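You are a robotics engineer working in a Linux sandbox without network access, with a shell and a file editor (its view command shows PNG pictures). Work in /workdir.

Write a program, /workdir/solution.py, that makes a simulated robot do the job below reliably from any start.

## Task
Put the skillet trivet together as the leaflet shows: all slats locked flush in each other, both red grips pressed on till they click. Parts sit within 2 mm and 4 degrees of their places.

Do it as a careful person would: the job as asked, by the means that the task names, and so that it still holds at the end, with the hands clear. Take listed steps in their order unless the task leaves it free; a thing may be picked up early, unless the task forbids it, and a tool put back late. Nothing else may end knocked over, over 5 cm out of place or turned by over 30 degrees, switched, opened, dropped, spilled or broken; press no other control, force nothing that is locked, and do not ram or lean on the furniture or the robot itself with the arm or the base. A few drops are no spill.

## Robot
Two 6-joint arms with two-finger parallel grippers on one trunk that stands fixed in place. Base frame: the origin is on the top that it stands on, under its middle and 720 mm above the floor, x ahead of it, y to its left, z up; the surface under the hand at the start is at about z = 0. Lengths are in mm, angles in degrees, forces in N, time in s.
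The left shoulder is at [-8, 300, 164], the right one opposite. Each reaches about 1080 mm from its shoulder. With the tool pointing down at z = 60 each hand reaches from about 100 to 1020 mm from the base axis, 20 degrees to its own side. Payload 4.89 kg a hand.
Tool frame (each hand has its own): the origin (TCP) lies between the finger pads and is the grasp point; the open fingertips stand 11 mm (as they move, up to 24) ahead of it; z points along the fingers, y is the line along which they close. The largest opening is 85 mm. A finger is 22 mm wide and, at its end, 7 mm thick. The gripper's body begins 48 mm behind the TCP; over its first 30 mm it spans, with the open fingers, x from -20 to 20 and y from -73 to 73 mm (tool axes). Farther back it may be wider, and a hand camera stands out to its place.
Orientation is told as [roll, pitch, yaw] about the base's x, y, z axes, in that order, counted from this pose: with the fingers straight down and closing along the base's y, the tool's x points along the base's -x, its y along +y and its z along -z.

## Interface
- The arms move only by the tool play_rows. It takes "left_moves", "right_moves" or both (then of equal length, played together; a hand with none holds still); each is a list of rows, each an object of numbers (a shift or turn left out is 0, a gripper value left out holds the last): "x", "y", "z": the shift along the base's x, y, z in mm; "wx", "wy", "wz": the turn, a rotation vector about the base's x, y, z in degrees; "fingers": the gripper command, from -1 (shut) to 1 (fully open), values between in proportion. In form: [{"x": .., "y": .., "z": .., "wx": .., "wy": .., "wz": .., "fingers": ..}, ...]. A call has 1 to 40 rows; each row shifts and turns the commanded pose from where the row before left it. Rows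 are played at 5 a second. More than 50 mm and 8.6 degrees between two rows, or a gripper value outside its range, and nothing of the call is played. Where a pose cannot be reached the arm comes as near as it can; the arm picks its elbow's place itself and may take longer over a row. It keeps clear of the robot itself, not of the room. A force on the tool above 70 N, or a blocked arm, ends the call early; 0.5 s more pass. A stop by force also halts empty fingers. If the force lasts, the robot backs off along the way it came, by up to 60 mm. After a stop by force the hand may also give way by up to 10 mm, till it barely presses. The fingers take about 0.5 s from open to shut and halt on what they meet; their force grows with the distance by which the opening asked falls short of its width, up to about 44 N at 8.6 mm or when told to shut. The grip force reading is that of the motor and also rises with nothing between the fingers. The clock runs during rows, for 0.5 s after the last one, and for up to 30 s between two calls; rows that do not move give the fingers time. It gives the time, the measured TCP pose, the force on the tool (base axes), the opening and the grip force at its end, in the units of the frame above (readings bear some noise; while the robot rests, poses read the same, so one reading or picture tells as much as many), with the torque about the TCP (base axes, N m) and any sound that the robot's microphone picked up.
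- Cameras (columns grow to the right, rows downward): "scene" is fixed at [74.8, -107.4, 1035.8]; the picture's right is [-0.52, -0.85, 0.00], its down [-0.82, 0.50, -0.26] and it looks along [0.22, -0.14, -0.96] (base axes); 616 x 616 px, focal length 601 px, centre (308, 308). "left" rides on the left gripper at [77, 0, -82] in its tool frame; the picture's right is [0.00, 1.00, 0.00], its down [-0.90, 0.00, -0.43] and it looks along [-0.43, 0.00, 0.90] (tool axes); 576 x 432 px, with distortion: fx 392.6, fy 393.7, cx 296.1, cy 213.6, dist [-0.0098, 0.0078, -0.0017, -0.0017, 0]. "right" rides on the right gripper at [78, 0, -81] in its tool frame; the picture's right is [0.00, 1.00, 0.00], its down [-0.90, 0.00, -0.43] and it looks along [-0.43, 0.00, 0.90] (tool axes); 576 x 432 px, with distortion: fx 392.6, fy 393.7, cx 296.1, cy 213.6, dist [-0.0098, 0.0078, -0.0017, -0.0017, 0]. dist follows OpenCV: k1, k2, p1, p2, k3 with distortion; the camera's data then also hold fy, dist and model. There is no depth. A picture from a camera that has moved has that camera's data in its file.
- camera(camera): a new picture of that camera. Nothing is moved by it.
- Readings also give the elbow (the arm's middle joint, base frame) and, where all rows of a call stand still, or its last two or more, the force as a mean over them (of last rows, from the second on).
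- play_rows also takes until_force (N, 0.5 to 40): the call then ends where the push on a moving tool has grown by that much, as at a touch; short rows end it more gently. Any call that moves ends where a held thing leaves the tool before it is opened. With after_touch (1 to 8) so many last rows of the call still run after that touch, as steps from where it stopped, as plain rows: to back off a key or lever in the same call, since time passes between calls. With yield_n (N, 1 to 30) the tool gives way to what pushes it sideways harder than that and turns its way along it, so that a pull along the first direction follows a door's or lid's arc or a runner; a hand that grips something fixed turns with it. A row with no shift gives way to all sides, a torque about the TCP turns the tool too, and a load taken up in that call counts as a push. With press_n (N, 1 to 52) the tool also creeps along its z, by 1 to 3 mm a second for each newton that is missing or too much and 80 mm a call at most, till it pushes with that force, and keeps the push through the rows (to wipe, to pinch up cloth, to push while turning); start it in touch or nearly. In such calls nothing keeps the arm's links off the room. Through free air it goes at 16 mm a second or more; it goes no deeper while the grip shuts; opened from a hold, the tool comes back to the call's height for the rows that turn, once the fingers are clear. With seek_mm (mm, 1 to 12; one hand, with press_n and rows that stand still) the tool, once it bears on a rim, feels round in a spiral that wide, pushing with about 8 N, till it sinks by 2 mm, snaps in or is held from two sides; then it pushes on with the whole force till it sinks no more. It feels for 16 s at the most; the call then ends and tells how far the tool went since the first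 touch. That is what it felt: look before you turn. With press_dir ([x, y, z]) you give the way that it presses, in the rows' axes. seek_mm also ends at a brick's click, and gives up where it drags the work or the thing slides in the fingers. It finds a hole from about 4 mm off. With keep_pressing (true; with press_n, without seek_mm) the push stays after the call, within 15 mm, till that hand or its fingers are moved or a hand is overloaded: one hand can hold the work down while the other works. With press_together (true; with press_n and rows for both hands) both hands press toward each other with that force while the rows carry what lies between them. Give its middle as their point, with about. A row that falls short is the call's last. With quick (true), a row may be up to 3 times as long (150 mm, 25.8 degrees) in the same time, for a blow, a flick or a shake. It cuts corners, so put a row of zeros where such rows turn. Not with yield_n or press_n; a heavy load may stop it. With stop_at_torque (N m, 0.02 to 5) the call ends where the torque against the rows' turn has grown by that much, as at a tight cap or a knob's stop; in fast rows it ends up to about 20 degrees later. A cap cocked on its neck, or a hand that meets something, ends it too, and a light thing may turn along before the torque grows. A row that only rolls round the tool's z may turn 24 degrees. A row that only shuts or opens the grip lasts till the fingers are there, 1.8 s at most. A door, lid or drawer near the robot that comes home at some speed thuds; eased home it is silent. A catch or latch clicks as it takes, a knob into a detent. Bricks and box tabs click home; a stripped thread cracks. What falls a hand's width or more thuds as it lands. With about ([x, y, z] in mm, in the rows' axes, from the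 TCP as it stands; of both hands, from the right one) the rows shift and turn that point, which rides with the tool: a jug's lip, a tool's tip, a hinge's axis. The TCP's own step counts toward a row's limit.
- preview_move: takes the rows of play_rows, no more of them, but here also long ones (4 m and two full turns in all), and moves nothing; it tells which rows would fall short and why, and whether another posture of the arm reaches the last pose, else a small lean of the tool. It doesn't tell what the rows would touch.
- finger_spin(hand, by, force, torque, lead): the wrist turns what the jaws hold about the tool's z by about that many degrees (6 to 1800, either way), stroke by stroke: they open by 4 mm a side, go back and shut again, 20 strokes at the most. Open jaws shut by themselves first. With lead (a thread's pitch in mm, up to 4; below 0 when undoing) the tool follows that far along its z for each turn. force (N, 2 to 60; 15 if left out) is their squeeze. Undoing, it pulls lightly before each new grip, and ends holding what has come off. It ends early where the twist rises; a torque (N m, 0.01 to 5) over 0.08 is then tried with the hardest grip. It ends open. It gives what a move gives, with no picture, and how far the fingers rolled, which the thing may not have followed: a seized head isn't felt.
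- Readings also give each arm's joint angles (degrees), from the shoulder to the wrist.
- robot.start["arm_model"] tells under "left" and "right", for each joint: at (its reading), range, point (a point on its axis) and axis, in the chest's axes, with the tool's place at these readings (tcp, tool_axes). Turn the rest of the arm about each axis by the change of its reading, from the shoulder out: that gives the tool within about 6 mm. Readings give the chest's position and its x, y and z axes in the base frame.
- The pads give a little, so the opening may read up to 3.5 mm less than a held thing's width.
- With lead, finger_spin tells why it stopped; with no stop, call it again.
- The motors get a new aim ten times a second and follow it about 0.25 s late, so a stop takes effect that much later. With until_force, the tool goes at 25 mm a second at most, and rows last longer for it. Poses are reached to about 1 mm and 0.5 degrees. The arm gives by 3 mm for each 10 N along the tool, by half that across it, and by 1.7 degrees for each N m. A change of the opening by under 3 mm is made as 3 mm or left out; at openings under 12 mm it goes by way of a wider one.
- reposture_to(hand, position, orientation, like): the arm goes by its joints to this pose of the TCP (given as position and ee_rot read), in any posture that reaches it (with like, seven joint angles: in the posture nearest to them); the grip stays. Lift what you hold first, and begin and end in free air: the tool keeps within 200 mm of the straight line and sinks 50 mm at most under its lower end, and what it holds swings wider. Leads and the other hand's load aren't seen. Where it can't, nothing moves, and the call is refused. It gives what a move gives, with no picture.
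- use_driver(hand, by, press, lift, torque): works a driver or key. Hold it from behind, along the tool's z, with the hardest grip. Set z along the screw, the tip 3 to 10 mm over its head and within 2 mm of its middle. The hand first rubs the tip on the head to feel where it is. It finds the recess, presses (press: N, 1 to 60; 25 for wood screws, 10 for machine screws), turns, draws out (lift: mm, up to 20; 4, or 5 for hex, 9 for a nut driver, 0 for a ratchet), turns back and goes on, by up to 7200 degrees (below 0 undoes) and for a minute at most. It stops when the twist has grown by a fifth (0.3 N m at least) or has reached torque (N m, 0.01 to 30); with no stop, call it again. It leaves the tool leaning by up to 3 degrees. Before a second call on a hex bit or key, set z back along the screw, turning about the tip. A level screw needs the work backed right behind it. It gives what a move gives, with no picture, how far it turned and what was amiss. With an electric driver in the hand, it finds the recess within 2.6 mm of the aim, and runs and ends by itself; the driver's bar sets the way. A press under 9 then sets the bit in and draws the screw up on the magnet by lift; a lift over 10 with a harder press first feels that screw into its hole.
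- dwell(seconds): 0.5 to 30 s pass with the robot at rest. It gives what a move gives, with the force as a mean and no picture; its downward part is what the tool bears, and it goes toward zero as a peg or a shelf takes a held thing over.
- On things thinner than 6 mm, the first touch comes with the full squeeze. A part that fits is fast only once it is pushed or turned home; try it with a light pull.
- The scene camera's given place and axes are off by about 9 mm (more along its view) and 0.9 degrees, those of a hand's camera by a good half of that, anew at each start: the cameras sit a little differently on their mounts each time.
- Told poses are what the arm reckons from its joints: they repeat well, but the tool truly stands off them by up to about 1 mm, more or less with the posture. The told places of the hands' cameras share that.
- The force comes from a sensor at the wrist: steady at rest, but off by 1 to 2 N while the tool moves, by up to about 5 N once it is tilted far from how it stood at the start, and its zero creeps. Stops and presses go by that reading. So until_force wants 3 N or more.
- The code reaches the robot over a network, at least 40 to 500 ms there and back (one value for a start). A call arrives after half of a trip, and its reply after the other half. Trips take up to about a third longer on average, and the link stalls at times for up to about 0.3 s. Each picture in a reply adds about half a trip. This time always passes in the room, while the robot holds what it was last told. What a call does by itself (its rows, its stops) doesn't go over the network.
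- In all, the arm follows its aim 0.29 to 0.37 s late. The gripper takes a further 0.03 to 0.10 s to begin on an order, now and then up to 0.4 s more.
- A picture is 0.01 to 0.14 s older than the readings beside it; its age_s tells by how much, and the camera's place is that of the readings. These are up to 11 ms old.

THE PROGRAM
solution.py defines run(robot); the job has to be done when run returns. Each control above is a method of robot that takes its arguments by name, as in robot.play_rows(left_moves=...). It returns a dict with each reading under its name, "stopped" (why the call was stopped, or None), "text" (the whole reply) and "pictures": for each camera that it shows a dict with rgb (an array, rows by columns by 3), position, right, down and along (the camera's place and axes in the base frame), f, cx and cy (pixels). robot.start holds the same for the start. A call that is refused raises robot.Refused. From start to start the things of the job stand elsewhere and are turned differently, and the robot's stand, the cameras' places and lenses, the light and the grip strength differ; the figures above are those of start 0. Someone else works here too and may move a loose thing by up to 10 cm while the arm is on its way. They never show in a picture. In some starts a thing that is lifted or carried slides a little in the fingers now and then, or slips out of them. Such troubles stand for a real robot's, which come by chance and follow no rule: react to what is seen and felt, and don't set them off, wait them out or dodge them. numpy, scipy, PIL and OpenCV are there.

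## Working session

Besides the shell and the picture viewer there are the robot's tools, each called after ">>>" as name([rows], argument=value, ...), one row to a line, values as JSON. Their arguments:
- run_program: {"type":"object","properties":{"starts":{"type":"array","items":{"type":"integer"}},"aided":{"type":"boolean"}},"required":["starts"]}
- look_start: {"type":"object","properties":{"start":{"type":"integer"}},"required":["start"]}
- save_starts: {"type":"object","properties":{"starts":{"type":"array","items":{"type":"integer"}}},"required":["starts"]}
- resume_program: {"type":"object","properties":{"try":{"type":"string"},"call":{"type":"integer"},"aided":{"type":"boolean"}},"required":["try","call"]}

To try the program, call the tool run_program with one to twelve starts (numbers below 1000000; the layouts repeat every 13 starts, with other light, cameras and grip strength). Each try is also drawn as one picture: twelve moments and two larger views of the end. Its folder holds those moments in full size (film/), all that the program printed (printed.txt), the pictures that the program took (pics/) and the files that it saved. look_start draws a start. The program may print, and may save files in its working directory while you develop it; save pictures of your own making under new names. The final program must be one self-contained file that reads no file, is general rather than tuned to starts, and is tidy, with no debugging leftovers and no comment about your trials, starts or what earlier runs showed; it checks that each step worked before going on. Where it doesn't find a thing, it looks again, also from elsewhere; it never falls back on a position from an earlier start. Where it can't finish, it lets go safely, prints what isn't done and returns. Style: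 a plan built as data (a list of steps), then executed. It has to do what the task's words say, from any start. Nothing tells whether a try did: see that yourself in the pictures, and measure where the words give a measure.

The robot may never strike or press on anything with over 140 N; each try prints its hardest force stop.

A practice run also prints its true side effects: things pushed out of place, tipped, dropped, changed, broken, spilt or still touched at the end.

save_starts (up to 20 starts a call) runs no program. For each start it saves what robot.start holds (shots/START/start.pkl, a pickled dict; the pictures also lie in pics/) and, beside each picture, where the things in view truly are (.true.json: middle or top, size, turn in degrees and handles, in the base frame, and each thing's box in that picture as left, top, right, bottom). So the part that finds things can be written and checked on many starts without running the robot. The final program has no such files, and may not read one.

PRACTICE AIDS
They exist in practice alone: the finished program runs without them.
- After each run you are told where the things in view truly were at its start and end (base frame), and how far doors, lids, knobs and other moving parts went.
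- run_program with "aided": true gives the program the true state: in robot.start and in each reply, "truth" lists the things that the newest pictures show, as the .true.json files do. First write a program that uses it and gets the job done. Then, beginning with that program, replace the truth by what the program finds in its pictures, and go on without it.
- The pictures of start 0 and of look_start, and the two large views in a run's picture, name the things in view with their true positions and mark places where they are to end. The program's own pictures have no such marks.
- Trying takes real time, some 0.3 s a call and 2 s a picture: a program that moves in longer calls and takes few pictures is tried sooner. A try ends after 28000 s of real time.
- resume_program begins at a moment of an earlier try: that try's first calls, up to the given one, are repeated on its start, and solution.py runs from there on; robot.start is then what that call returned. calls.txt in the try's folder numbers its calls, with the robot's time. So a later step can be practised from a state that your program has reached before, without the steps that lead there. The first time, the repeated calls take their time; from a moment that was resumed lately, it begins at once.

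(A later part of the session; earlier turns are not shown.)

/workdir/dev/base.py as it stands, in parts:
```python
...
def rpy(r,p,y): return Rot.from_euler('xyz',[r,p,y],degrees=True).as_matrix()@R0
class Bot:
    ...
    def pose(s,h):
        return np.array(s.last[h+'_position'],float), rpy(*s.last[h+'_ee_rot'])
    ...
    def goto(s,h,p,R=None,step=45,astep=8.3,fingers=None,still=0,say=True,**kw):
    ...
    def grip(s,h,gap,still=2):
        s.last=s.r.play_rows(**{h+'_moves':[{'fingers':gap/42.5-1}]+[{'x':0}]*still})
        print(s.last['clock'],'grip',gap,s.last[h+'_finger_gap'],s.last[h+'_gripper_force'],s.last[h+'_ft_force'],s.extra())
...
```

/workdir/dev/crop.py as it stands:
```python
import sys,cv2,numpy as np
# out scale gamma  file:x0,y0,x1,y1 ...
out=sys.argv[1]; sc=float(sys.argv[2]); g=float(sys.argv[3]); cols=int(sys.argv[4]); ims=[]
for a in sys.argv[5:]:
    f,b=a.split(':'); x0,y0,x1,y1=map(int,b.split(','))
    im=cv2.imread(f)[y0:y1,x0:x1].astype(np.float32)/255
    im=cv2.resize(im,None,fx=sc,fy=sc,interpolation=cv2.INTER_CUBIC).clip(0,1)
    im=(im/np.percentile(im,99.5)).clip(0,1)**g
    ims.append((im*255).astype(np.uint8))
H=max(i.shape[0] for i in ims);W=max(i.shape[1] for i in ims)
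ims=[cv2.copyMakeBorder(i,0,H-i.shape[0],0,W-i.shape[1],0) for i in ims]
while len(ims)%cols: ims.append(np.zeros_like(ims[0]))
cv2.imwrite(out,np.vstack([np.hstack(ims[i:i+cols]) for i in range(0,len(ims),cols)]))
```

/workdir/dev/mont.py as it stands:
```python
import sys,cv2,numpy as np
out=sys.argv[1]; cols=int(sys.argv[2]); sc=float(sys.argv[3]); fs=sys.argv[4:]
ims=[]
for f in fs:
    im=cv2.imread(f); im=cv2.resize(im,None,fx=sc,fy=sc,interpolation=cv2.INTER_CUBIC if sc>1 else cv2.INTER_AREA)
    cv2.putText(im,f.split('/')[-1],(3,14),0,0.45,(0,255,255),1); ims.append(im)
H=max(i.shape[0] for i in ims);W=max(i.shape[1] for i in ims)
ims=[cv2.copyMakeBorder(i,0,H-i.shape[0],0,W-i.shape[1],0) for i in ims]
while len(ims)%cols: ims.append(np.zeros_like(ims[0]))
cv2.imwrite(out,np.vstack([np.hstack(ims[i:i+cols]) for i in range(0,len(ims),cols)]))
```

```bash
cd /workdir; cat runs/004*/printed.txt | cut -c1-700
```

```text
1.3 right [ 400 -300  300] err [ 0.6  0.4  0.   0.1 -0.2  0. ] F [1.0, 0.5, 0.1] gap 85.0  []
[-0.5  0.3 -0.1  0.   0.   0.1]
[-0.5  0.3 -0.1  0.   0.   0.1]
7.9 right [270 -60  50] err [ 1.1  0.4 -0.2  0.   0.   0. ] F [0.8, 0.4, 0.2] gap 85.0  []
[ 1.   0.4 -0.2  0.   0.   0. ]
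[ 1.   0.4 -0.2  0.   0.   0. ]
12.9 right [270.3 -60.   50. ] err [ 0.7  0.4 -0.2  0.   0.   0. ] F [0.5, 0.6, 0.1] gap 85.0  []
14.2 right [270.6 -60.   50. ] err [ 0.4  0.4 -0.2  0.   0.   0. ] F [0.3, 0.5, 0.5] gap 85.0  []
15.4 right [271.2 -60.   50. ] err [-0.2  0.4 -0.2  0.   0.   0. ] F [0.5, 0.4, 0.1] gap 85.0  []
16.7 right [271.2 -59.7  50. ] err [-0.2  0.1 -0.2  0.   0.   0. ] F [0.2, 0.6, 0.5] gap 85.0  []
17.9 right [271.2 -59.4  50. ] err [-0.2 -0.2 -0.2  0.   0.   0. ] F [0.5, 0.4, 0.4] gap 85.0  []
19.2 right [271.2 -58.8  50. ] err [ 1.   0.4 -0.4  0.   0.   0.1] F [0.3, 0.8, 0.3] gap 85.0  []
20.4 right [270 -60  50] err [ 0.3  0.3 -0.5  0.   0.   0. ] F [1.3, 0.2, -0.7] gap 85.0  []
21.7 right [270 -60  45] err [0.2 0.5 0.3 0.  0.  0. ] F [0.3, 0.0, -0.2] gap 85.0  []
22.9 right [270 -60  40] err [ 0.3  0.5 -0.2  0.   0.   0. ] F [1.2, 1.0, 0.7] gap 85.0  []
24.2 right [270 -60  50] err [ 0.2  0.1 -0.3  0.   0.   0.1] F [1.2, 1.2, -0.3] gap 85.0  []
25.5 right [270 -60  50] err [ 0.2  0.1 -0.4  0.   0.  -0.1] F [0.9, 1.1, -0.3] gap 85.0  []
26.7 right [270 -60  50] err [ 0.2  0.1 -0.5  0.   0.   0.2] F [1.3, 1.2, -0.6] gap 85.0  []
28.0 right [270 -60  50] err [ 0.2  0.1 -0.5  0.   0.  -0.3] F [1.2, 1.0, -0.4] gap 85.0  []
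29.2 right [270 -60  50] err [ 0.2  0.1 -0.5  0.   0.   0. ] F [1.0, 1.0, -0.5] gap 85.0  []
30.5 right [270 -60  50] err [ 0.2  0.1 -0.5  0.  -0.2  0.1] F [1.1, 1.0, -0.4] gap 85.0  []
31.8 right [270 -60  50] err [ 0.3  0.1 -0.5  0.   0.1  0. ] F [1.1, 0.4, -0.5] gap 85.0  []
33.0 right [270 -60  50] err [ 0.3  0.1 -0.5  0.  -0.3  0.1] F [0.8, 0.2, -0.6] gap 85.0  []
34.2 right [270 -60  50] err [ 0.2  0.1 -0.6  0.   0.   0.1] F [0.8, -0.6, -0.6] gap 85.0  []
36.5 right [271. -60. 250.] err [-0.1  0.  -0.3  0.   0.   0. ] F [1.5, 0.5, 0.3] gap 85.0  []
39.0 right [321. -60. 150.] err [ 0.3  0.2 -0.5  0.   0.1  0. ] F [0.1, 0.6, 0.8] gap 85.0  []
42.2 right [318.07 -52.93 150.  ] err [ 0.83  0.63 -0.2   0.    0.    0.1 ] F [1.4, 0.1, 0.8] gap 85.0  []
45.3 right [311. -50. 150.] err [ 0.1  0.6  0.  -0.1  0.   0. ] F [0.6, -0.1, 0.1] gap 85.0  []
47.8 right [ 311. -100.  250.] err [-0.4  0.8  0.   0.   0.   0. ] F [1.0, 1.0, 0.0] gap 85.0  []
51.0 right [325.14 -74.14 200.  ] err [ 0.06  0.74 -0.4  -0.07 -0.21  0.  ] F [0.4, 0.6, 0.6] gap 85.0  []
54.1 right [311. -20. 100.] err [ 0.5  0.1 -0.8  0.1 -0.  -0.2] F [1.2, -0.2, 0.7] gap 85.0  []
58.2 right [351. -60. 100.] err [-0.2  0.9 -0.6 -0.1  0.  -0.2] F [-0.6, 0.7, -0.3] gap 85.0  []
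61.3 right [318.07 -67.07 150.  ] err [-0.27  0.67 -0.5   0.07 -0.07  0.1 ] F [0.9, 1.1, 0.6] gap 85.0  []
64.4 right [311. -70. 150.] err [-0.1  0.3 -0.3  0.   0.   0. ] F [1.1, 0.4, 0.5] gap 85.0  []
67.0 right [311. -20. 250.] err [-0.7  0.5 -0.7 -0.1 -0.  -0. ] F [0.9, 0.2, 0.6] gap 85.0  []
70.1 right [325.14 -45.86 200.  ] err [ 0.36  0.96 -0.5   0.14  0.14  0.1 ] F [0.6, 0.9, 1.2] gap 85.0  []
73.3 right [ 311. -120.   60.] err [-0.1  0.6 -0.4  0.2 -0.2  0.2] F [0.3, 1.0, 0.3] gap 85.0  []
77.4 right [371. -60.  60.] err [ 0.5  0.9 -0.5 -0.1 -0.2 -0.1] F [0.0, 0.9, 0.5] gap 85.0  []
80.1 right [311 -60 150] err [ 0.5   0.7  -0.2   0.09  0.    0.06] F [1.5, 0.0, -0.7] gap 85.0  []
83.2 right [311 -60 150] err [ 0.   1.1  0.4  0.  -0.1  0.1] F [0.7, 0.6, 0.1] gap 85.0  []
86.0 right [311 -60 150] err [ 0.2  1.2  0.2 -0.1  0.2  0. ] F [2.4, 0.3, -0.2] gap 85.0  []
89.3 right [311 -60 150] err [ 0.3  1.4  0.2 -0.1 -0.1 -0. ] F [0.1, 1.5, 1.1] gap 85.0  []
92.4 right [ 330 -340  150] err [-0.5  0.7 -0.4  0.2 -0.1  0. ] F [0.4, 1.0, 0.3] gap 85.0  []
[69, -560, 20] 177 {'stopped': None, 'text': "right hand would fall short: row 2, 3 (row 2: the arm would meet the robot's body; short by 240.0 mm and 125.0 degrees; no clear posture reaches the last pose from here)", 'right hand would fall short': "row 2, 3 (row 2: the arm would meet the robot's body; short by 240.0 mm and 125.0 degrees; no clear posture reaches the last pose from here)"}
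[69, -560, 20] -3 {'stopped': None, 'text': "right hand would fall short: row 2, 3 (row 2: the arm would meet the robot's body; short by 241.0 mm and 2.0 degrees; no clear posture reaches the last pose from here)", 'right hand would fall short': "row 2, 3 (row 2: the arm would meet the robot's body; short by 241.0 mm and 2.0 degrees; no clear posture reaches the last pose from here)"}
[20, -560, 20] -3 {'stopped': None, 'text': "right hand would fall short: row 2, 3 (row 2: the arm would meet the robot's body; short by 279.0 mm and 2.0 degrees; no clear posture reaches the last pose from here)", 'right hand would fall short': "row 2, 3 (row 2: the arm would meet the robot's body; short by 279.0 mm and 2.0 degrees; no clear posture reaches the last pose from here)"}
[120, -562, 20] -3 {'stopped': None, 'text': "right hand would fall short: row 2, 3 (row 2: the arm would meet the robot's body; short by 205.0 mm and 2.0 degrees; no clear posture reaches the last pose from here; it does with the tool turned by [22.0, 20.0, 0.0] degrees about the base axes)", 'right hand would fall short': "row 2, 3 (row 2: the arm would meet the robot's body; short by 205.0 mm and 2.0 degrees; no clear posture reaches the last pose from here; it does with the tool turned by [22.0, 20.0, 0.0] degrees about the base axes)"}
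[53, -571, 20] 32 {'stopped': None, 'text': "right hand would fall short: row 2, 3 (row 2: the arm would meet the robot's body; short by 261.0 mm and 23.0 degrees; no clear posture reaches the last pose from here; it does with the tool turned by [25.0, 16.0, 0.0] degrees about the base axes)", 'right hand would fall short': "row 2, 3 (row 2: the arm would meet the robot's body; short by 261.0 mm and 23.0 degrees; no clear posture reaches the last pose from here; it does with the tool turned by [25.0, 16.0, 0.0] degrees about the base axes)"}
[-25, -608, 20] 60 {'stopped': None, 'text': "right hand would fall short: row 2, 3 (row 2: the arm would meet the robot's body; short by 344.0 mm and 46.0 degrees; another posture of the arm reaches the last pose)", 'right hand would fall short': "row 2, 3 (row 2: the arm would meet the robot's body; short by 344.0 mm and 46.0 degrees; another posture of the arm reaches the last pose)"}
[102, -629, 20] -23 {'stopped': None, 'text': "right hand would fall short: row 2, 3 (row 2: the arm would meet the robot's body; short by 263.0 mm and 16.0 degrees; no clear posture reaches the last pose from here; it does with the tool turned by [-6.0, 14.0, 0.0] degrees about the base axes)", 'right hand would fall short': "row 2, 3 (row 2: the arm would meet the robot's body; short by 263.0 mm and 16.0 degrees; no clear posture reaches the last pose from here; it does with the tool turned by [-6.0, 14.0, 0.0] degrees about the base axes)"}
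[125, -588, 20] -18 {'stopped': None, 'text': "right hand would fall short: row 2, 3 (row 2: the arm would meet the robot's body; short by 218.0 mm and 12.0 degrees; no clear posture reaches the last pose from here; it does with the tool turned by [-7.0, 13.0, 0.0] degrees about the base axes)", 'right hand would fall short': "row 2, 3 (row 2: the arm would meet the robot's body; short by 218.0 mm and 12.0 degrees; no clear posture reaches the last pose from here; it does with the tool turned by [-7.0, 13.0, 0.0] degrees about the base axes)"}
[96, -200, 20] -69 {'stopped': None, 'text': "right hand would fall short: row 3 (row 3: the arm would meet the robot's body; short by 35.0 mm and 0.0 degrees; no clear posture reaches the last pose from here; it does with the tool turned by [-5.0, 14.0, 0.0] degrees about the base axes)", 'right hand would fall short': "row 3 (row 3: the arm would meet the robot's body; short by 35.0 mm and 0.0 degrees; no clear posture reaches the last pose from here; it does with the tool turned by [-5.0, 14.0, 0.0] degrees about the base axes)"}
[12, -212, 20] -87 {'stopped': None, 'text': "right hand would fall short: row 2, 3 (row 2: the arm would meet the robot's body; short by 173.0 mm and 44.0 degrees; no clear posture reaches the last pose from here; it does with the tool turned by [11.0, -10.0, 0.0] degrees about the base axes)", 'right hand would fall short': "row 2, 3 (row 2: the arm would meet the robot's body; short by 173.0 mm and 44.0 degrees; no clear posture reaches the last pose from here; it does with the tool turned by [11.0, -10.0, 0.0] degrees about the base axes)"}
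[29, 190, 20] -51 {'stopped': None, 'text': 'right hand would fall short: row 2, 3 (row 2: the arm would meet the other arm; short by 31.0 mm and 3.0 degrees; no clear posture reaches the last pose from here)', 'right hand would fall short': 'row 2, 3 (row 2: the arm would meet the other arm; short by 31.0 mm and 3.0 degrees; no clear posture reaches the last pose from here)'}
[540, 277, 20] 21 {'stopped': None, 'text': 'right hand would fall short: row 2, 3 (row 2: the arm would meet the other arm; short by 166.0 mm and 5.0 degrees; no clear posture reaches the last pose from here; it does with the tool turned by [6.0, 14.0, 0.0] degrees about the base axes)', 'right hand would fall short': 'row 2, 3 (row 2: the arm would meet the other arm; short by 166.0 mm and 5.0 degrees; no clear posture reaches the last pose from here; it does with the tool turned by [6.0, 14.0, 0.0] degrees about the base axes)'}
[190, -354, 20] 90 {'stopped': None, 'text': "right hand would fall short: row 2, 3 (row 2: the arm would meet the robot's body; short by 48.0 mm and 31.0 degrees; no clear posture reaches the last pose from here; it does with the tool turned by [-21.0, 21.0, 0.0] degrees about the base axes)", 'right hand would fall short': "row 2, 3 (row 2: the arm would meet the robot's body; short by 48.0 mm and 31.0 degrees; no clear posture reaches the last pose from here; it does with the tool turned by [-21.0, 21.0, 0.0] degrees about the base axes)"}
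[190, -354, 20] -90 {'stopped': None, 'text': "right hand would fall short: row 2, 3 (row 2: the arm would meet the robot's body; short by 36.0 mm and 22.0 degrees; no clear posture reaches the last pose from here; it does with the tool turned by [0.0, 30.0, 0.0] degrees about the base axes)", 'right hand would fall short': "row 2, 3 (row 2: the arm would meet the robot's body; short by 36.0 mm and 22.0 degrees; no clear posture reaches the last pose from here; it does with the tool turned by [0.0, 30.0, 0.0] degrees about the base axes)"}
```

```bash
cd /workdir; cat > dev/ortho_scene.py <<'EOF'
import pickle,cv2,numpy as np,sys
def proj(p,P):
    d=P-p['position']; x=d@p['right'];y=d@p['down'];z=d@p['along']
    return np.stack([p['f']*x/z+p['cx'],p['f']*y/z+p['cy']],-1),z
out=[]
for i,z in eval(sys.argv[1]):
    p=pickle.load(open(f'shots/{i}/start.pkl','rb'))['pictures']['scene']
    X,Y=np.meshgrid(np.arange(1000,-400,-2.5),np.arange(700,-1200,-2.5),indexing='ij')
    uv,zz=proj(p,np.stack([X,Y,0*X+z],-1)); uv[zz<0]=-1
    im=cv2.remap(p['rgb'][...,::-1].copy(),uv[...,0].astype('f4'),uv[...,1].astype('f4'),cv2.INTER_LINEAR)
    for x in range(-400,1000,200):
        r=int((1000-x)/2.5); cv2.line(im,(0,r),(2000,r),(0,255,0),1); cv2.putText(im,str(x),(0,r-2),0,.4,(0,255,255))
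    for y in range(-1200,700,200):
        c=int((700-y)/2.5); cv2.line(im,(c,0),(c,2000),(0,255,0),1); cv2.putText(im,str(y),(c+2,12),0,.4,(0,255,255))
    cv2.putText(im,f'{i} z={z}',(300,40),0,.7,(0,0,255),2)
    out.append(im)
cv2.imwrite('pics/a.png',np.vstack([np.hstack(out[i:i+2]) for i in range(0,len(out),2)]))
EOF
python3 dev/ortho_scene.py "[(1,0),(1,-720),(8,0),(4,0),(2,0),(2,-720)]"
```

```text
(no output)
```

View /workdir/pics/a.png

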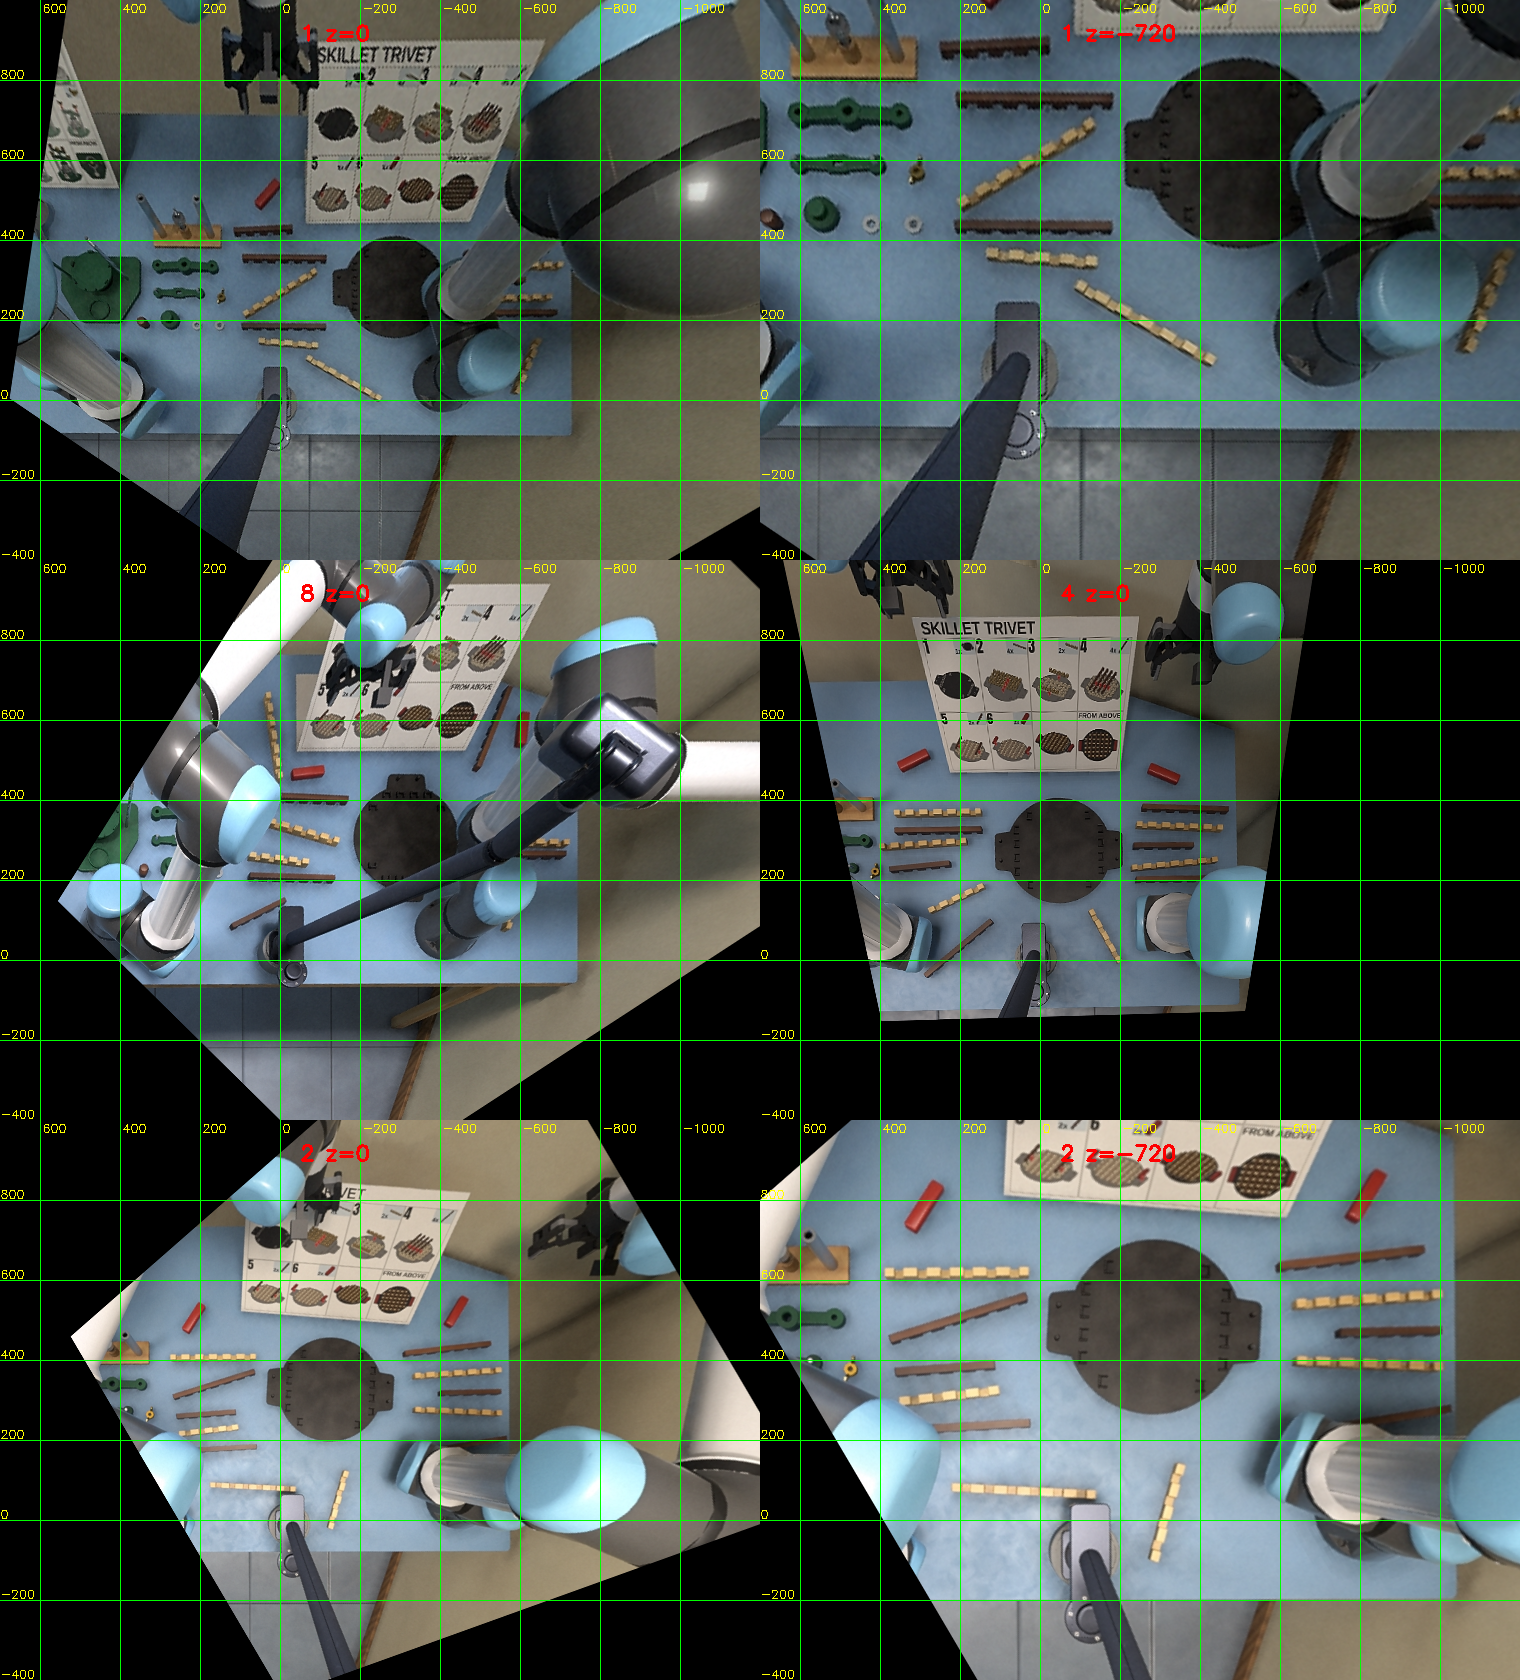

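```bash
cd /workdir
cat > dev/kin.py <<'EOF'
UP=np.array([0.,0,1])
def unit(v): return v/np.linalg.norm(v)
def ik(h,p,R,sig=1):
    m=np.array([1,1 if h=='right' else -1,1.])
    B=np.array([60,-420,164.])
    t=R[:,2]*m; x=R[:,0]*m; C=p*m-242*t-B
    rho=np.hypot(C[0],C[1])
    if rho<135: return None
    phi=np.arctan2(C[1],C[0])-np.arcsin(134/rho)
    u=np.array([np.cos(phi),np.sin(phi),0]); n=np.array([-u[1],u[0],0])
    w=sig*unit(np.cross(t,n)); q6=sig*np.arccos(t@n)
    W=C-100*w; r,z=W@u,W[2]
    c=(r*r+z*z-425**2-392**2)/(2*425*392)
    if abs(c)>1: return None
    q4=np.arccos(c); q2=np.arctan2(r,z)-np.arctan2(392*np.sin(q4),425+392*c)
    psi=np.arctan2(w@u,w[2]); q5=(q2+q4-psi+np.pi/2+1.35)%(2*np.pi)-1.35
    q7=np.arctan2(x@np.cross(w,t),-x@w)
    return np.degrees([(phi+np.pi)%(2*np.pi)-np.pi,q2,q4,q5,q6,q7])
def caps(h,q):
    m=np.array([1,1 if h=='right' else -1,1.])
    q1,q2,q4,q5,q6,q7=np.radians(q); B=np.array([60,-420,164.])
    u=np.array([np.cos(q1),np.sin(q1),0]); n=np.array([-u[1],u[0],0])
    d=lambda a:u*np.sin(a)+UP*np.cos(a)
    psi=q2+q4-q5+np.pi/2; w=d(psi); t=d(psi+np.pi/2)*np.sin(q6)+n*np.cos(q6)
    x=-w*np.cos(q7)+np.cross(w,t)*np.sin(q7); y=np.cross(t,x)
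    S=B+138*n; E=B+7*n+425*d(q2); W1=E+392*d(q2+q4); W2=W1+127*n; C=W2+100*w; T=C+242*t
    o=dict(base=(B-164*UP,B-120*UP,75),sh=(B-100*UP,B+20*UP,60),sh2=(S-100*n,S+20*n,60),upper=(S,S+400*d(q2),50),elbow=(E+20*n,E+140*n,55),
      fore=(E+10*d(q2+q4),W1,38),w1=(W1-20*n,W1+120*n,40),w2=(W2-10*w,W2+110*w,40),w3=(C-20*t,C+60*t,40),body=(C+100*t,T-80*t,40),cam=(T+77*x-95*t,T+60*x-110*t,28),
      fing=(T-55*t-50*y,T-55*t+50*y,22),f1=(T-50*t+48*y,T+5*t+48*y,12),f2=(T-50*t-48*y,T+5*t-48*y,12))
    return {k:(a*m,b*m,r) for k,(a,b,r) in o.items()}
def segd(a,b,c,d):
    s=np.linspace(0,1,60)[:,None]; P=a+s*(b-a); e=d-c; k=np.clip((P-c)@e/(e@e),0,1)
    return np.linalg.norm(P-c-k[:,None]*e,axis=1).min()
def selfd(h,q):
    c=caps(h,q); out=[]
    for a in ('w1','w2','w3','body','cam','fing','f1','f2'):
        for b in ('base','sh','sh2','upper')+(('fore',) if a not in('w1','w2') else ()):
            out.append((round(segd(*c[a][:2],*c[b][:2])-c[a][2]-c[b][2]),a,b))
    return sorted(out)
EOF
cat > dev/e3.py <<'EOF'
import re
def run(robot):
    b=Bot(robot)
    h='right'
    b.goto('left',[450,420,330],rpy(0,0,0))
    b.goto(h,[450,-350,330],rpy(0,0,0))
    print(ik(h,*b.pose(h)),b.last['right_joint angles'])
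    print(ik('left',*b.pose('left')),b.last['left_joint angles'])
    rng=np.random.default_rng(0)
    data=[]
    for gap in (85,25):
      b.grip(h,gap)
      for k in range(60):
        z=[20,100,200,330][k%4] if k<24 else 20
        R=rpy(0,0,rng.uniform(-150,150))
        if k>=24: R=R@Rot.from_euler('y',rng.uniform(-50,50),degrees=True).as_matrix()
        a=np.radians(rng.uniform(-10,40)); u=np.array([np.cos(a),np.sin(a),0])
        p1=np.array([60,-420,z])+430*u; p2=np.array([60,-420,z])+60*u
        rows,_=b.rows(h,p1,R,step=1e4,astep=1e3)
        rows.append(dict(zip('xyz',map(float,p2-p1))))
        t=robot.preview_move(right_moves=rows)['text']
        m=re.search(r'\(row (\d+): (.*?); short by ([\d.]+) mm and ([\d.]+)',t)
        if not m or m[1]=='1': print('skip',t[:120]); continue
        p=p2+u*float(m[3]); q=ik(h,p,R)
        data.append((gap,p,R,t))
        print(gap,z,'r',60+float(m[3]),m[4],m[2][-14:],None if q is None else (q.round().astype(int),selfd(h,q)[:2]))
    pickle.dump(data,open('probe.pkl','wb'))
EOF
cat dev/base.py dev/kin.py dev/e3.py > solution.py
```

```text
(no output)
```

>>> run_program(starts=[0], aided=true)

```text
start 0: the program ran to its end; ended at 33 s after 124 calls; force stops 0; side effects: none; picture: runs/005_start0/film.png
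truly, at the start (base frame, mm): trivet plate middle [311.0, -295.0, 10.0], turned 11.0 degrees; short pale slat middle [154.0, 16.0, 11.0], turned -87.0 degrees; short dark slat middle [326.0, -604.0, 11.0], turned -90.0 degrees; long pale slat middle [280.0, -599.0, 11.0], turned -84.0 degrees; long dark slat middle [78.0, -157.0, 11.0], turned -100.0 degrees; long pale slat middle [325.0, -3.0, 11.0], turned -89.0 degrees; long dark slat middle [221.0, -625.0, 11.0], turned -83.0 degrees; long pale slat middle [362.0, -584.0, 11.0], turned -86.0 degrees; long dark slat middle [363.0, 2.0, 11.0], turned -91.0 degrees; long pale slat middle [414.0, -13.0, 11.0], turned -84.0 degrees; long dark slat middle [400.0, -609.0, 11.0], turned -90.0 degrees; short pale slat middle [69.0, -560.0, 11.0], turned -3.0 degrees; short dark slat middle [243.0, -15.0, 11.0], turned -105.0 degrees; trivet grip middle [559.0, 16.0, 10.0], turned 114.0 degrees; trivet grip middle [510.0, -589.0, 10.0], turned 180.0 degrees; leaflet middle [614.0, -273.0, 133.0], turned -92.0 degrees
truly, at the end (base frame, mm): trivet plate middle [311.0, -295.0, 10.0], turned 11.0 degrees; short pale slat middle [154.0, 16.0, 11.0], turned -87.0 degrees; short dark slat middle [326.0, -604.0, 11.0], turned -90.0 degrees; long pale slat middle [280.0, -599.0, 11.0], turned -84.0 degrees; long dark slat middle [78.0, -157.0, 11.0], turned -100.0 degrees; long pale slat middle [325.0, -3.0, 11.0], turned -89.0 degrees; long dark slat middle [221.0, -625.0, 11.0], turned -83.0 degrees; long pale slat middle [362.0, -584.0, 11.0], turned -86.0 degrees; long dark slat middle [363.0, 2.0, 11.0], turned -91.0 degrees; long pale slat middle [414.0, -13.0, 11.0], turned -84.0 degrees; long dark slat middle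 [400.0, -609.0, 11.0], turned -90.0 degrees; short pale slat middle [69.0, -560.0, 11.0], turned -3.0 degrees; short dark slat middle [243.0, -15.0, 11.0], turned -105.0 degrees; trivet grip middle [559.0, 16.0, 10.0], turned 114.0 degrees; trivet grip middle [510.0, -589.0, 10.0], turned 180.0 degrees; pillar middle [427.0, 290.0, 75.0], turned -90.0 degrees
3, -47]), [(1, 'f1', 'base'), (25, 'fing', 'base')])
25 20 r 238.0 0.0 e robot's body (array([ -38,  -22,  159,  128,   82, -139]), [(40, 'w1', 'sh'), (43, 'w2', 'upper')])
25 20 r 343.0 0.0 e robot's body (array([   3,   12,  159,  195,  105, -149]), [(43, 'w2', 'sh2'), (43, 'w2', 'upper')])
25 20 r 111.0 0.0 e robot's body (array([-47, -15, 156, 106, 104, -19]), [(-5, 'cam', 'sh2'), (17, 'f2', 'base')])
25 20 r 140.0 0.0 e robot's body (array([ 12, -19, 159, 121, 112, -47]), [(32, 'f1', 'base'), (34, 'cam', 'sh')])
25 20 r 187.0 0.0 e robot's body (array([-49, -14, 153, 110,  88,   4]), [(15, 'cam', 'sh2'), (25, 'cam', 'upper')])
25 20 r 277.0 0.0 e robot's body (array([ -7, -11, 159, 155,  95,  34]), [(38, 'w2', 'upper'), (39, 'w1', 'sh')])
25 20 r 245.0 0.0 e robot's body (array([-33, -15, 159, 145,  99,  83]), [(41, 'w2', 'upper'), (42, 'w1', 'sh')])
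25 20 r 200.0 0.0 e robot's body (array([ -3,  -5, 159, 145, 124, -73]), [(41, 'w2', 'upper'), (44, 'w1', 'sh')])
25 20 r 119.0 0.0 e robot's body (array([ 17, -20, 159, 115, 112, -39]), [(14, 'cam', 'sh2'), (17, 'cam', 'sh')])
25 20 r 268.0 0.0 e robot's body (array([   1,  -17,  159,  140,   83, -102]), [(42, 'w1', 'sh'), (42, 'w2', 'upper')])
25 20 r 257.0 0.0 e robot's body (array([  -4,  -17,  159,  143,   90, -146]), [(42, 'w1', 'sh'), (42, 'w2', 'upper')])
25 20 r 254.0 0.0 e robot's body (array([  -1,  -18,  159,  140,   88, -125]), [(41, 'w1', 'sh'), (42, 'w2', 'upper')])
25 20 r 335.0 0.0 e robot's body (array([-12,  -6, 159, 161,  70, -71]), [(38, 'w2', 'upper'), (40, 'w2', 'sh2')])
25 20 r 424.0 0.0 e robot's body (array([-27,  27, 159, 216,  61, -40]), [(42, 'w2', 'sh2'), (43, 'w2', 'upper')])
25 20 r 248.0 0.0 e robot's body (array([-19, -17, 159, 141,  92, 109]), [(42, 'w1', 'sh'), (43, 'w2', 'upper')])
25 20 r 210.0 0.0 e robot's body (array([-40, -23, 159, 128,  93, -17]), [(29, 'cam', 'sh2'), (39, 'w1', 'sh')])
25 20 r 265.0 0.0 e robot's body (array([  17,   -7,  160,  160,  107, -114]), [(36, 'w2', 'upper'), (38, 'w2', 'sh2')])
25 20 r 281.0 0.0 e robot's body (array([ -33,  -11,  159,  156,   94, -152]), [(38, 'w2', 'upper'), (40, 'w1', 'sh')])
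25 20 r 228.0 0.0 e robot's body (array([  3, -19, 159, 137,  96, -60]), [(41, 'w1', 'sh'), (43, 'w2', 'upper')])
25 20 r 155.0 0.0 e robot's body (array([ -3, -14, 154, 109,  97, -11]), [(12, 'cam', 'sh2'), (28, 'cam', 'upper')])
25 20 r 333.0 0.0 e robot's body (array([  3,  15, 159, 198, 114,  43]), [(43, 'w2', 'sh2'), (43, 'w2', 'upper')])
```

```bash
cd /workdir; cat runs/005*/printed.txt | sed 's/array//; s/  */ /g' | cut -c1-140 | awk 'NR<6 || NR%2==0'
```

```text
2.9 left [450 420 330] err [-0.1 -0.7 -0.4 -0.2 -0.1 -0. ] F [1.4, -0.8, 0.4] gap 85.2 []
4.3 right [ 450 -350 330] err [-0.5 -0.3 -0.3 -0.3 0.2 0. ] F [-0.8, 0.0, -0.2] gap 85.2 []
[ -9.44 -16.2 106.22 89.88 90.33 -9.44] [-9.4, -16.2, 0.0, 106.2, 89.9, 90.3, -9.4]
[-20.03 -17.27 107.07 89.8 90. -20.03] [-20.0, -17.2, 0.0, 107.0, 89.8, 90.1, -19.9]
5.7 grip 85 85.2 0.0 [-0.5, 0.2, -0.5] []
85 20 r 255.0 0.0 e robot's body (([-28, -17, 159, 142, 90, -69]), [(41, 'w1', 'sh'), (41, 'w2', 'upper')])
85 200 r 192.0 0.0 e robot's body (([ -9, -56, 140, 84, 90, -103]), [(24, 'f1', 'sh2'), (35, 'f1', 'upper')])
85 20 r 255.0 0.0 e robot's body (([ 5, -17, 159, 142, 90, -8]), [(41, 'w1', 'sh'), (41, 'w2', 'upper')])
85 200 r 205.0 0.0 e robot's body (([ -49, -52, 140, 87, 90, -156]), [(67, 'f1', 'sh2'), (81, 'fing', 'sh2')])
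85 20 r 255.0 0.0 e robot's body (([ -15, -17, 159, 142, 90, -124]), [(41, 'w1', 'sh'), (41, 'w2', 'upper')])
85 200 r 209.0 0.0 e robot's body (([-44, -51, 139, 88, 90, 98]), [(45, 'f2', 'sh2'), (55, 'f2', 'upper')])
85 20 r 255.0 0.0 e robot's body (([-23, -17, 159, 142, 90, -57]), [(41, 'w1', 'sh'), (41, 'w2', 'upper')])
85 200 r 192.0 0.0 e robot's body (([-22, -56, 140, 84, 90, -77]), [(24, 'f1', 'sh2'), (34, 'f1', 'upper')])
85 20 r 255.0 0.0 e robot's body (([ -6, -17, 159, 142, 90, 104]), [(41, 'w1', 'sh'), (41, 'w2', 'upper')])
85 200 r 167.0 0.0 e robot's body (([-19, -64, 140, 77, 90, -15]), [(24, 'f1', 'sh2'), (40, 'f1', 'upper')])
85 20 r 255.0 0.0 e robot's body (([-26, -17, 159, 142, 90, -47]), [(41, 'w1', 'sh'), (41, 'w2', 'upper')])
85 200 r 164.0 0.0 e robot's body (([-20, -65, 140, 76, 90, 12]), [(18, 'f2', 'sh2'), (40, 'f1', 'sh2')])
85 20 r 392.0 0.0 e robot's body (([-11, 10, 159, 184, 60, 117]), [(40, 'w2', 'upper'), (41, 'w2', 'sh2')])
85 20 r 317.0 0.0 e robot's body (([ 10, 15, 159, 194, 119, 54]), [(42, 'w2', 'upper'), (43, 'w2', 'sh2')])
85 20 r 381.0 0.0 e robot's body (([-25, 17, 159, 206, 92, 3]), [(44, 'w2', 'sh2'), (44, 'w2', 'upper')])
85 20 r 218.0 0.0 e robot's body (([-64, -11, 156, 104, 72, 19]), [(3, 'cam', 'sh2'), (24, 'cam', 'upper')])
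85 20 r 124.0 0.0 e robot's body (([-32, -5, 151, 102, 100, -10]), [(12, 'cam', 'sh2'), (15, 'f2', 'base')])
85 20 r 248.0 0.0 e robot's body (([ -8, -19, 159, 137, 88, -142]), [(42, 'w1', 'sh'), (43, 'w2', 'upper')])
85 20 r 196.0 0.0 e robot's body (([-21, -17, 155, 114, 88, 4]), [(18, 'cam', 'sh2'), (28, 'cam', 'upper')])
85 20 r 366.0 0.0 e robot's body (([ -13, 38, 158, 236, 117, -151]), [(51, 'w1', 'sh'), (51, 'w2', 'sh2')])
85 20 r 391.0 0.0 e robot's body (([-18, 13, 160, 169, 43, 86]), [(36, 'w2', 'upper'), (38, 'w2', 'sh2')])
85 20 r 215.0 0.0 e robot's body (([ 10, 3, 159, 154, 132, -77]), [(39, 'cam', 'fore'), (39, 'w2', 'upper')])
85 20 r 358.0 0.0 e robot's body (([-16, 1, 159, 173, 70, 124]), [(38, 'w2', 'upper'), (40, 'w2', 'sh2')])
85 20 r 251.0 0.0 e robot's body (([ 6, -17, 159, 141, 91, -72]), [(41, 'w1', 'sh'), (42, 'w2', 'upper')])
85 20 r 261.0 0.0 e robot's body (([ 14, -13, 159, 149, 96, 60]), [(41, 'w2', 'upper'), (42, 'w1', 'sh')])
85 20 r 175.0 0.0 the shoulder) (([ -59, -21, 157, 108, 88, -176]), [(47, 'f1', 'base'), (55, 'body', 'sh2')])
85 20 r 257.0 0.0 e robot's body (([ -21, -14, 159, 147, 96, -114]), [(41, 'w2', 'upper'), (42, 'w1', 'sh')])
85 20 r 209.0 0.0 e robot's body (([ -27, -25, 159, 121, 87, -166]), [(39, 'w1', 'sh'), (43, 'w2', 'upper')])
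85 20 r 103.0 0.0 e robot's body (([-51, -13, 156, 105, 105, -18]), [(-7, 'cam', 'sh2'), (7, 'f2', 'base')])
85 20 r 206.0 0.0 e robot's body (([-30, -19, 159, 134, 102, 118]), [(41, 'w1', 'sh'), (42, 'w2', 'upper')])
20.0 grip 25 25.2 0.0 [-0.3, -0.4, -0.4] []
25 100 r 199.0 0.0 e robot's body (([ -49, -52, 154, 102, 90, -159]), [(47, 'fing', 'sh2'), (48, 'body', 'sh2')])
25 330 r 138.0 0.0 m this posture (([-37, -65, 119, 54, 90, -34]), [(84, 'w3', 'fore'), (90, 'f1', 'sh2')])
25 100 r 200.0 0.0 e robot's body (([ -9, -52, 154, 102, 90, 60]), [(23, 'fing', 'sh2'), (34, 'cam', 'sh2')])
25 330 r 138.0 0.0 m this posture (([-36, -65, 119, 54, 90, 10]), [(84, 'w3', 'fore'), (91, 'f2', 'sh2')])
25 100 r 197.0 0.0 e robot's body (([ -12, -53, 154, 101, 90, -126]), [(22, 'fing', 'sh2'), (35, 'f1', 'sh2')])
25 330 r 148.0 0.0 e robot's body (([ -37, -61, 120, 59, 90, -165]), [(84, 'w3', 'fore'), (97, 'f1', 'sh2')])
25 100 r 206.0 0.0 e robot's body (([-17, -49, 154, 105, 90, 91]), [(25, 'fing', 'sh2'), (35, 'fing', 'upper')])
25 330 r 140.0 0.0 m this posture (([-38, -64, 120, 55, 90, -6]), [(84, 'w3', 'fore'), (95, 'f1', 'sh2')])
25 100 r 203.0 0.0 e robot's body (([-25, -51, 154, 103, 90, 67]), [(25, 'fing', 'sh2'), (37, 'f2', 'sh2')])
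25 330 r 175.0 0.0 the shoulder) (([ -31, -54, 120, 66, 90, -176]), [(84, 'w3', 'fore'), (112, 'body', 'fore')])
25 100 r 196.0 0.0 e robot's body (([ -24, -54, 155, 101, 90, -167]), [(44, 'body', 'sh2'), (50, 'fing', 'sh2')])
25 330 r 187.0 0.0 e robot's body (([-46, -52, 120, 68, 90, -98]), [(84, 'w3', 'fore'), (109, 'f1', 'sh2')])
25 20 r 257.0 0.0 e robot's body (([ -4, -17, 159, 142, 90, 124]), [(43, 'w1', 'sh'), (43, 'w2', 'upper')])
25 20 r 306.0 0.0 e robot's body (([ -53, -8, 159, 127, 55, -128]), [(42, 'w2', 'upper'), (43, 'w1', 'sh')])
25 20 r 205.0 0.0 e robot's body (([ 3, 1, 159, 149, 130, -73]), [(37, 'cam', 'fore'), (41, 'w2', 'upper')])
25 20 r 257.0 0.0 e robot's body (([-34, -17, 159, 142, 90, -74]), [(41, 'w1', 'sh'), (42, 'w2', 'upper')])
25 20 r 252.0 0.0 e robot's body (([ -3, -18, 159, 140, 90, 9]), [(41, 'w1', 'sh'), (41, 'w2', 'upper')])
25 20 r 260.0 0.0 e robot's body (([ 7, -17, 159, 142, 89, -85]), [(43, 'w1', 'sh'), (43, 'w2', 'upper')])
25 20 r 148.0 0.0 e robot's body (([-22, -15, 154, 109, 98, -14]), [(9, 'cam', 'sh2'), (28, 'cam', 'upper')])
25 20 r 238.0 0.0 e robot's body (([ -38, -22, 159, 128, 82, -139]), [(40, 'w1', 'sh'), (43, 'w2', 'upper')])
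25 20 r 111.0 0.0 e robot's body (([-47, -15, 156, 106, 104, -19]), [(-5, 'cam', 'sh2'), (17, 'f2', 'base')])
25 20 r 187.0 0.0 e robot's body (([-49, -14, 153, 110, 88, 4]), [(15, 'cam', 'sh2'), (25, 'cam', 'upper')])
25 20 r 245.0 0.0 e robot's body (([-33, -15, 159, 145, 99, 83]), [(41, 'w2', 'upper'), (42, 'w1', 'sh')])
25 20 r 119.0 0.0 e robot's body (([ 17, -20, 159, 115, 112, -39]), [(14, 'cam', 'sh2'), (17, 'cam', 'sh')])
25 20 r 257.0 0.0 e robot's body (([ -4, -17, 159, 143, 90, -146]), [(42, 'w1', 'sh'), (42, 'w2', 'upper')])
25 20 r 335.0 0.0 e robot's body (([-12, -6, 159, 161, 70, -71]), [(38, 'w2', 'upper'), (40, 'w2', 'sh2')])
25 20 r 248.0 0.0 e robot's body (([-19, -17, 159, 141, 92, 109]), [(42, 'w1', 'sh'), (43, 'w2', 'upper')])
25 20 r 265.0 0.0 e robot's body (([ 17, -7, 160, 160, 107, -114]), [(36, 'w2', 'upper'), (38, 'w2', 'sh2')])
25 20 r 228.0 0.0 e robot's body (([ 3, -19, 159, 137, 96, -60]), [(41, 'w1', 'sh'), (43, 'w2', 'upper')])
25 20 r 333.0 0.0 e robot's body (([ 3, 15, 159, 198, 114, 43]), [(43, 'w2', 'sh2'), (43, 'w2', 'upper')])
```

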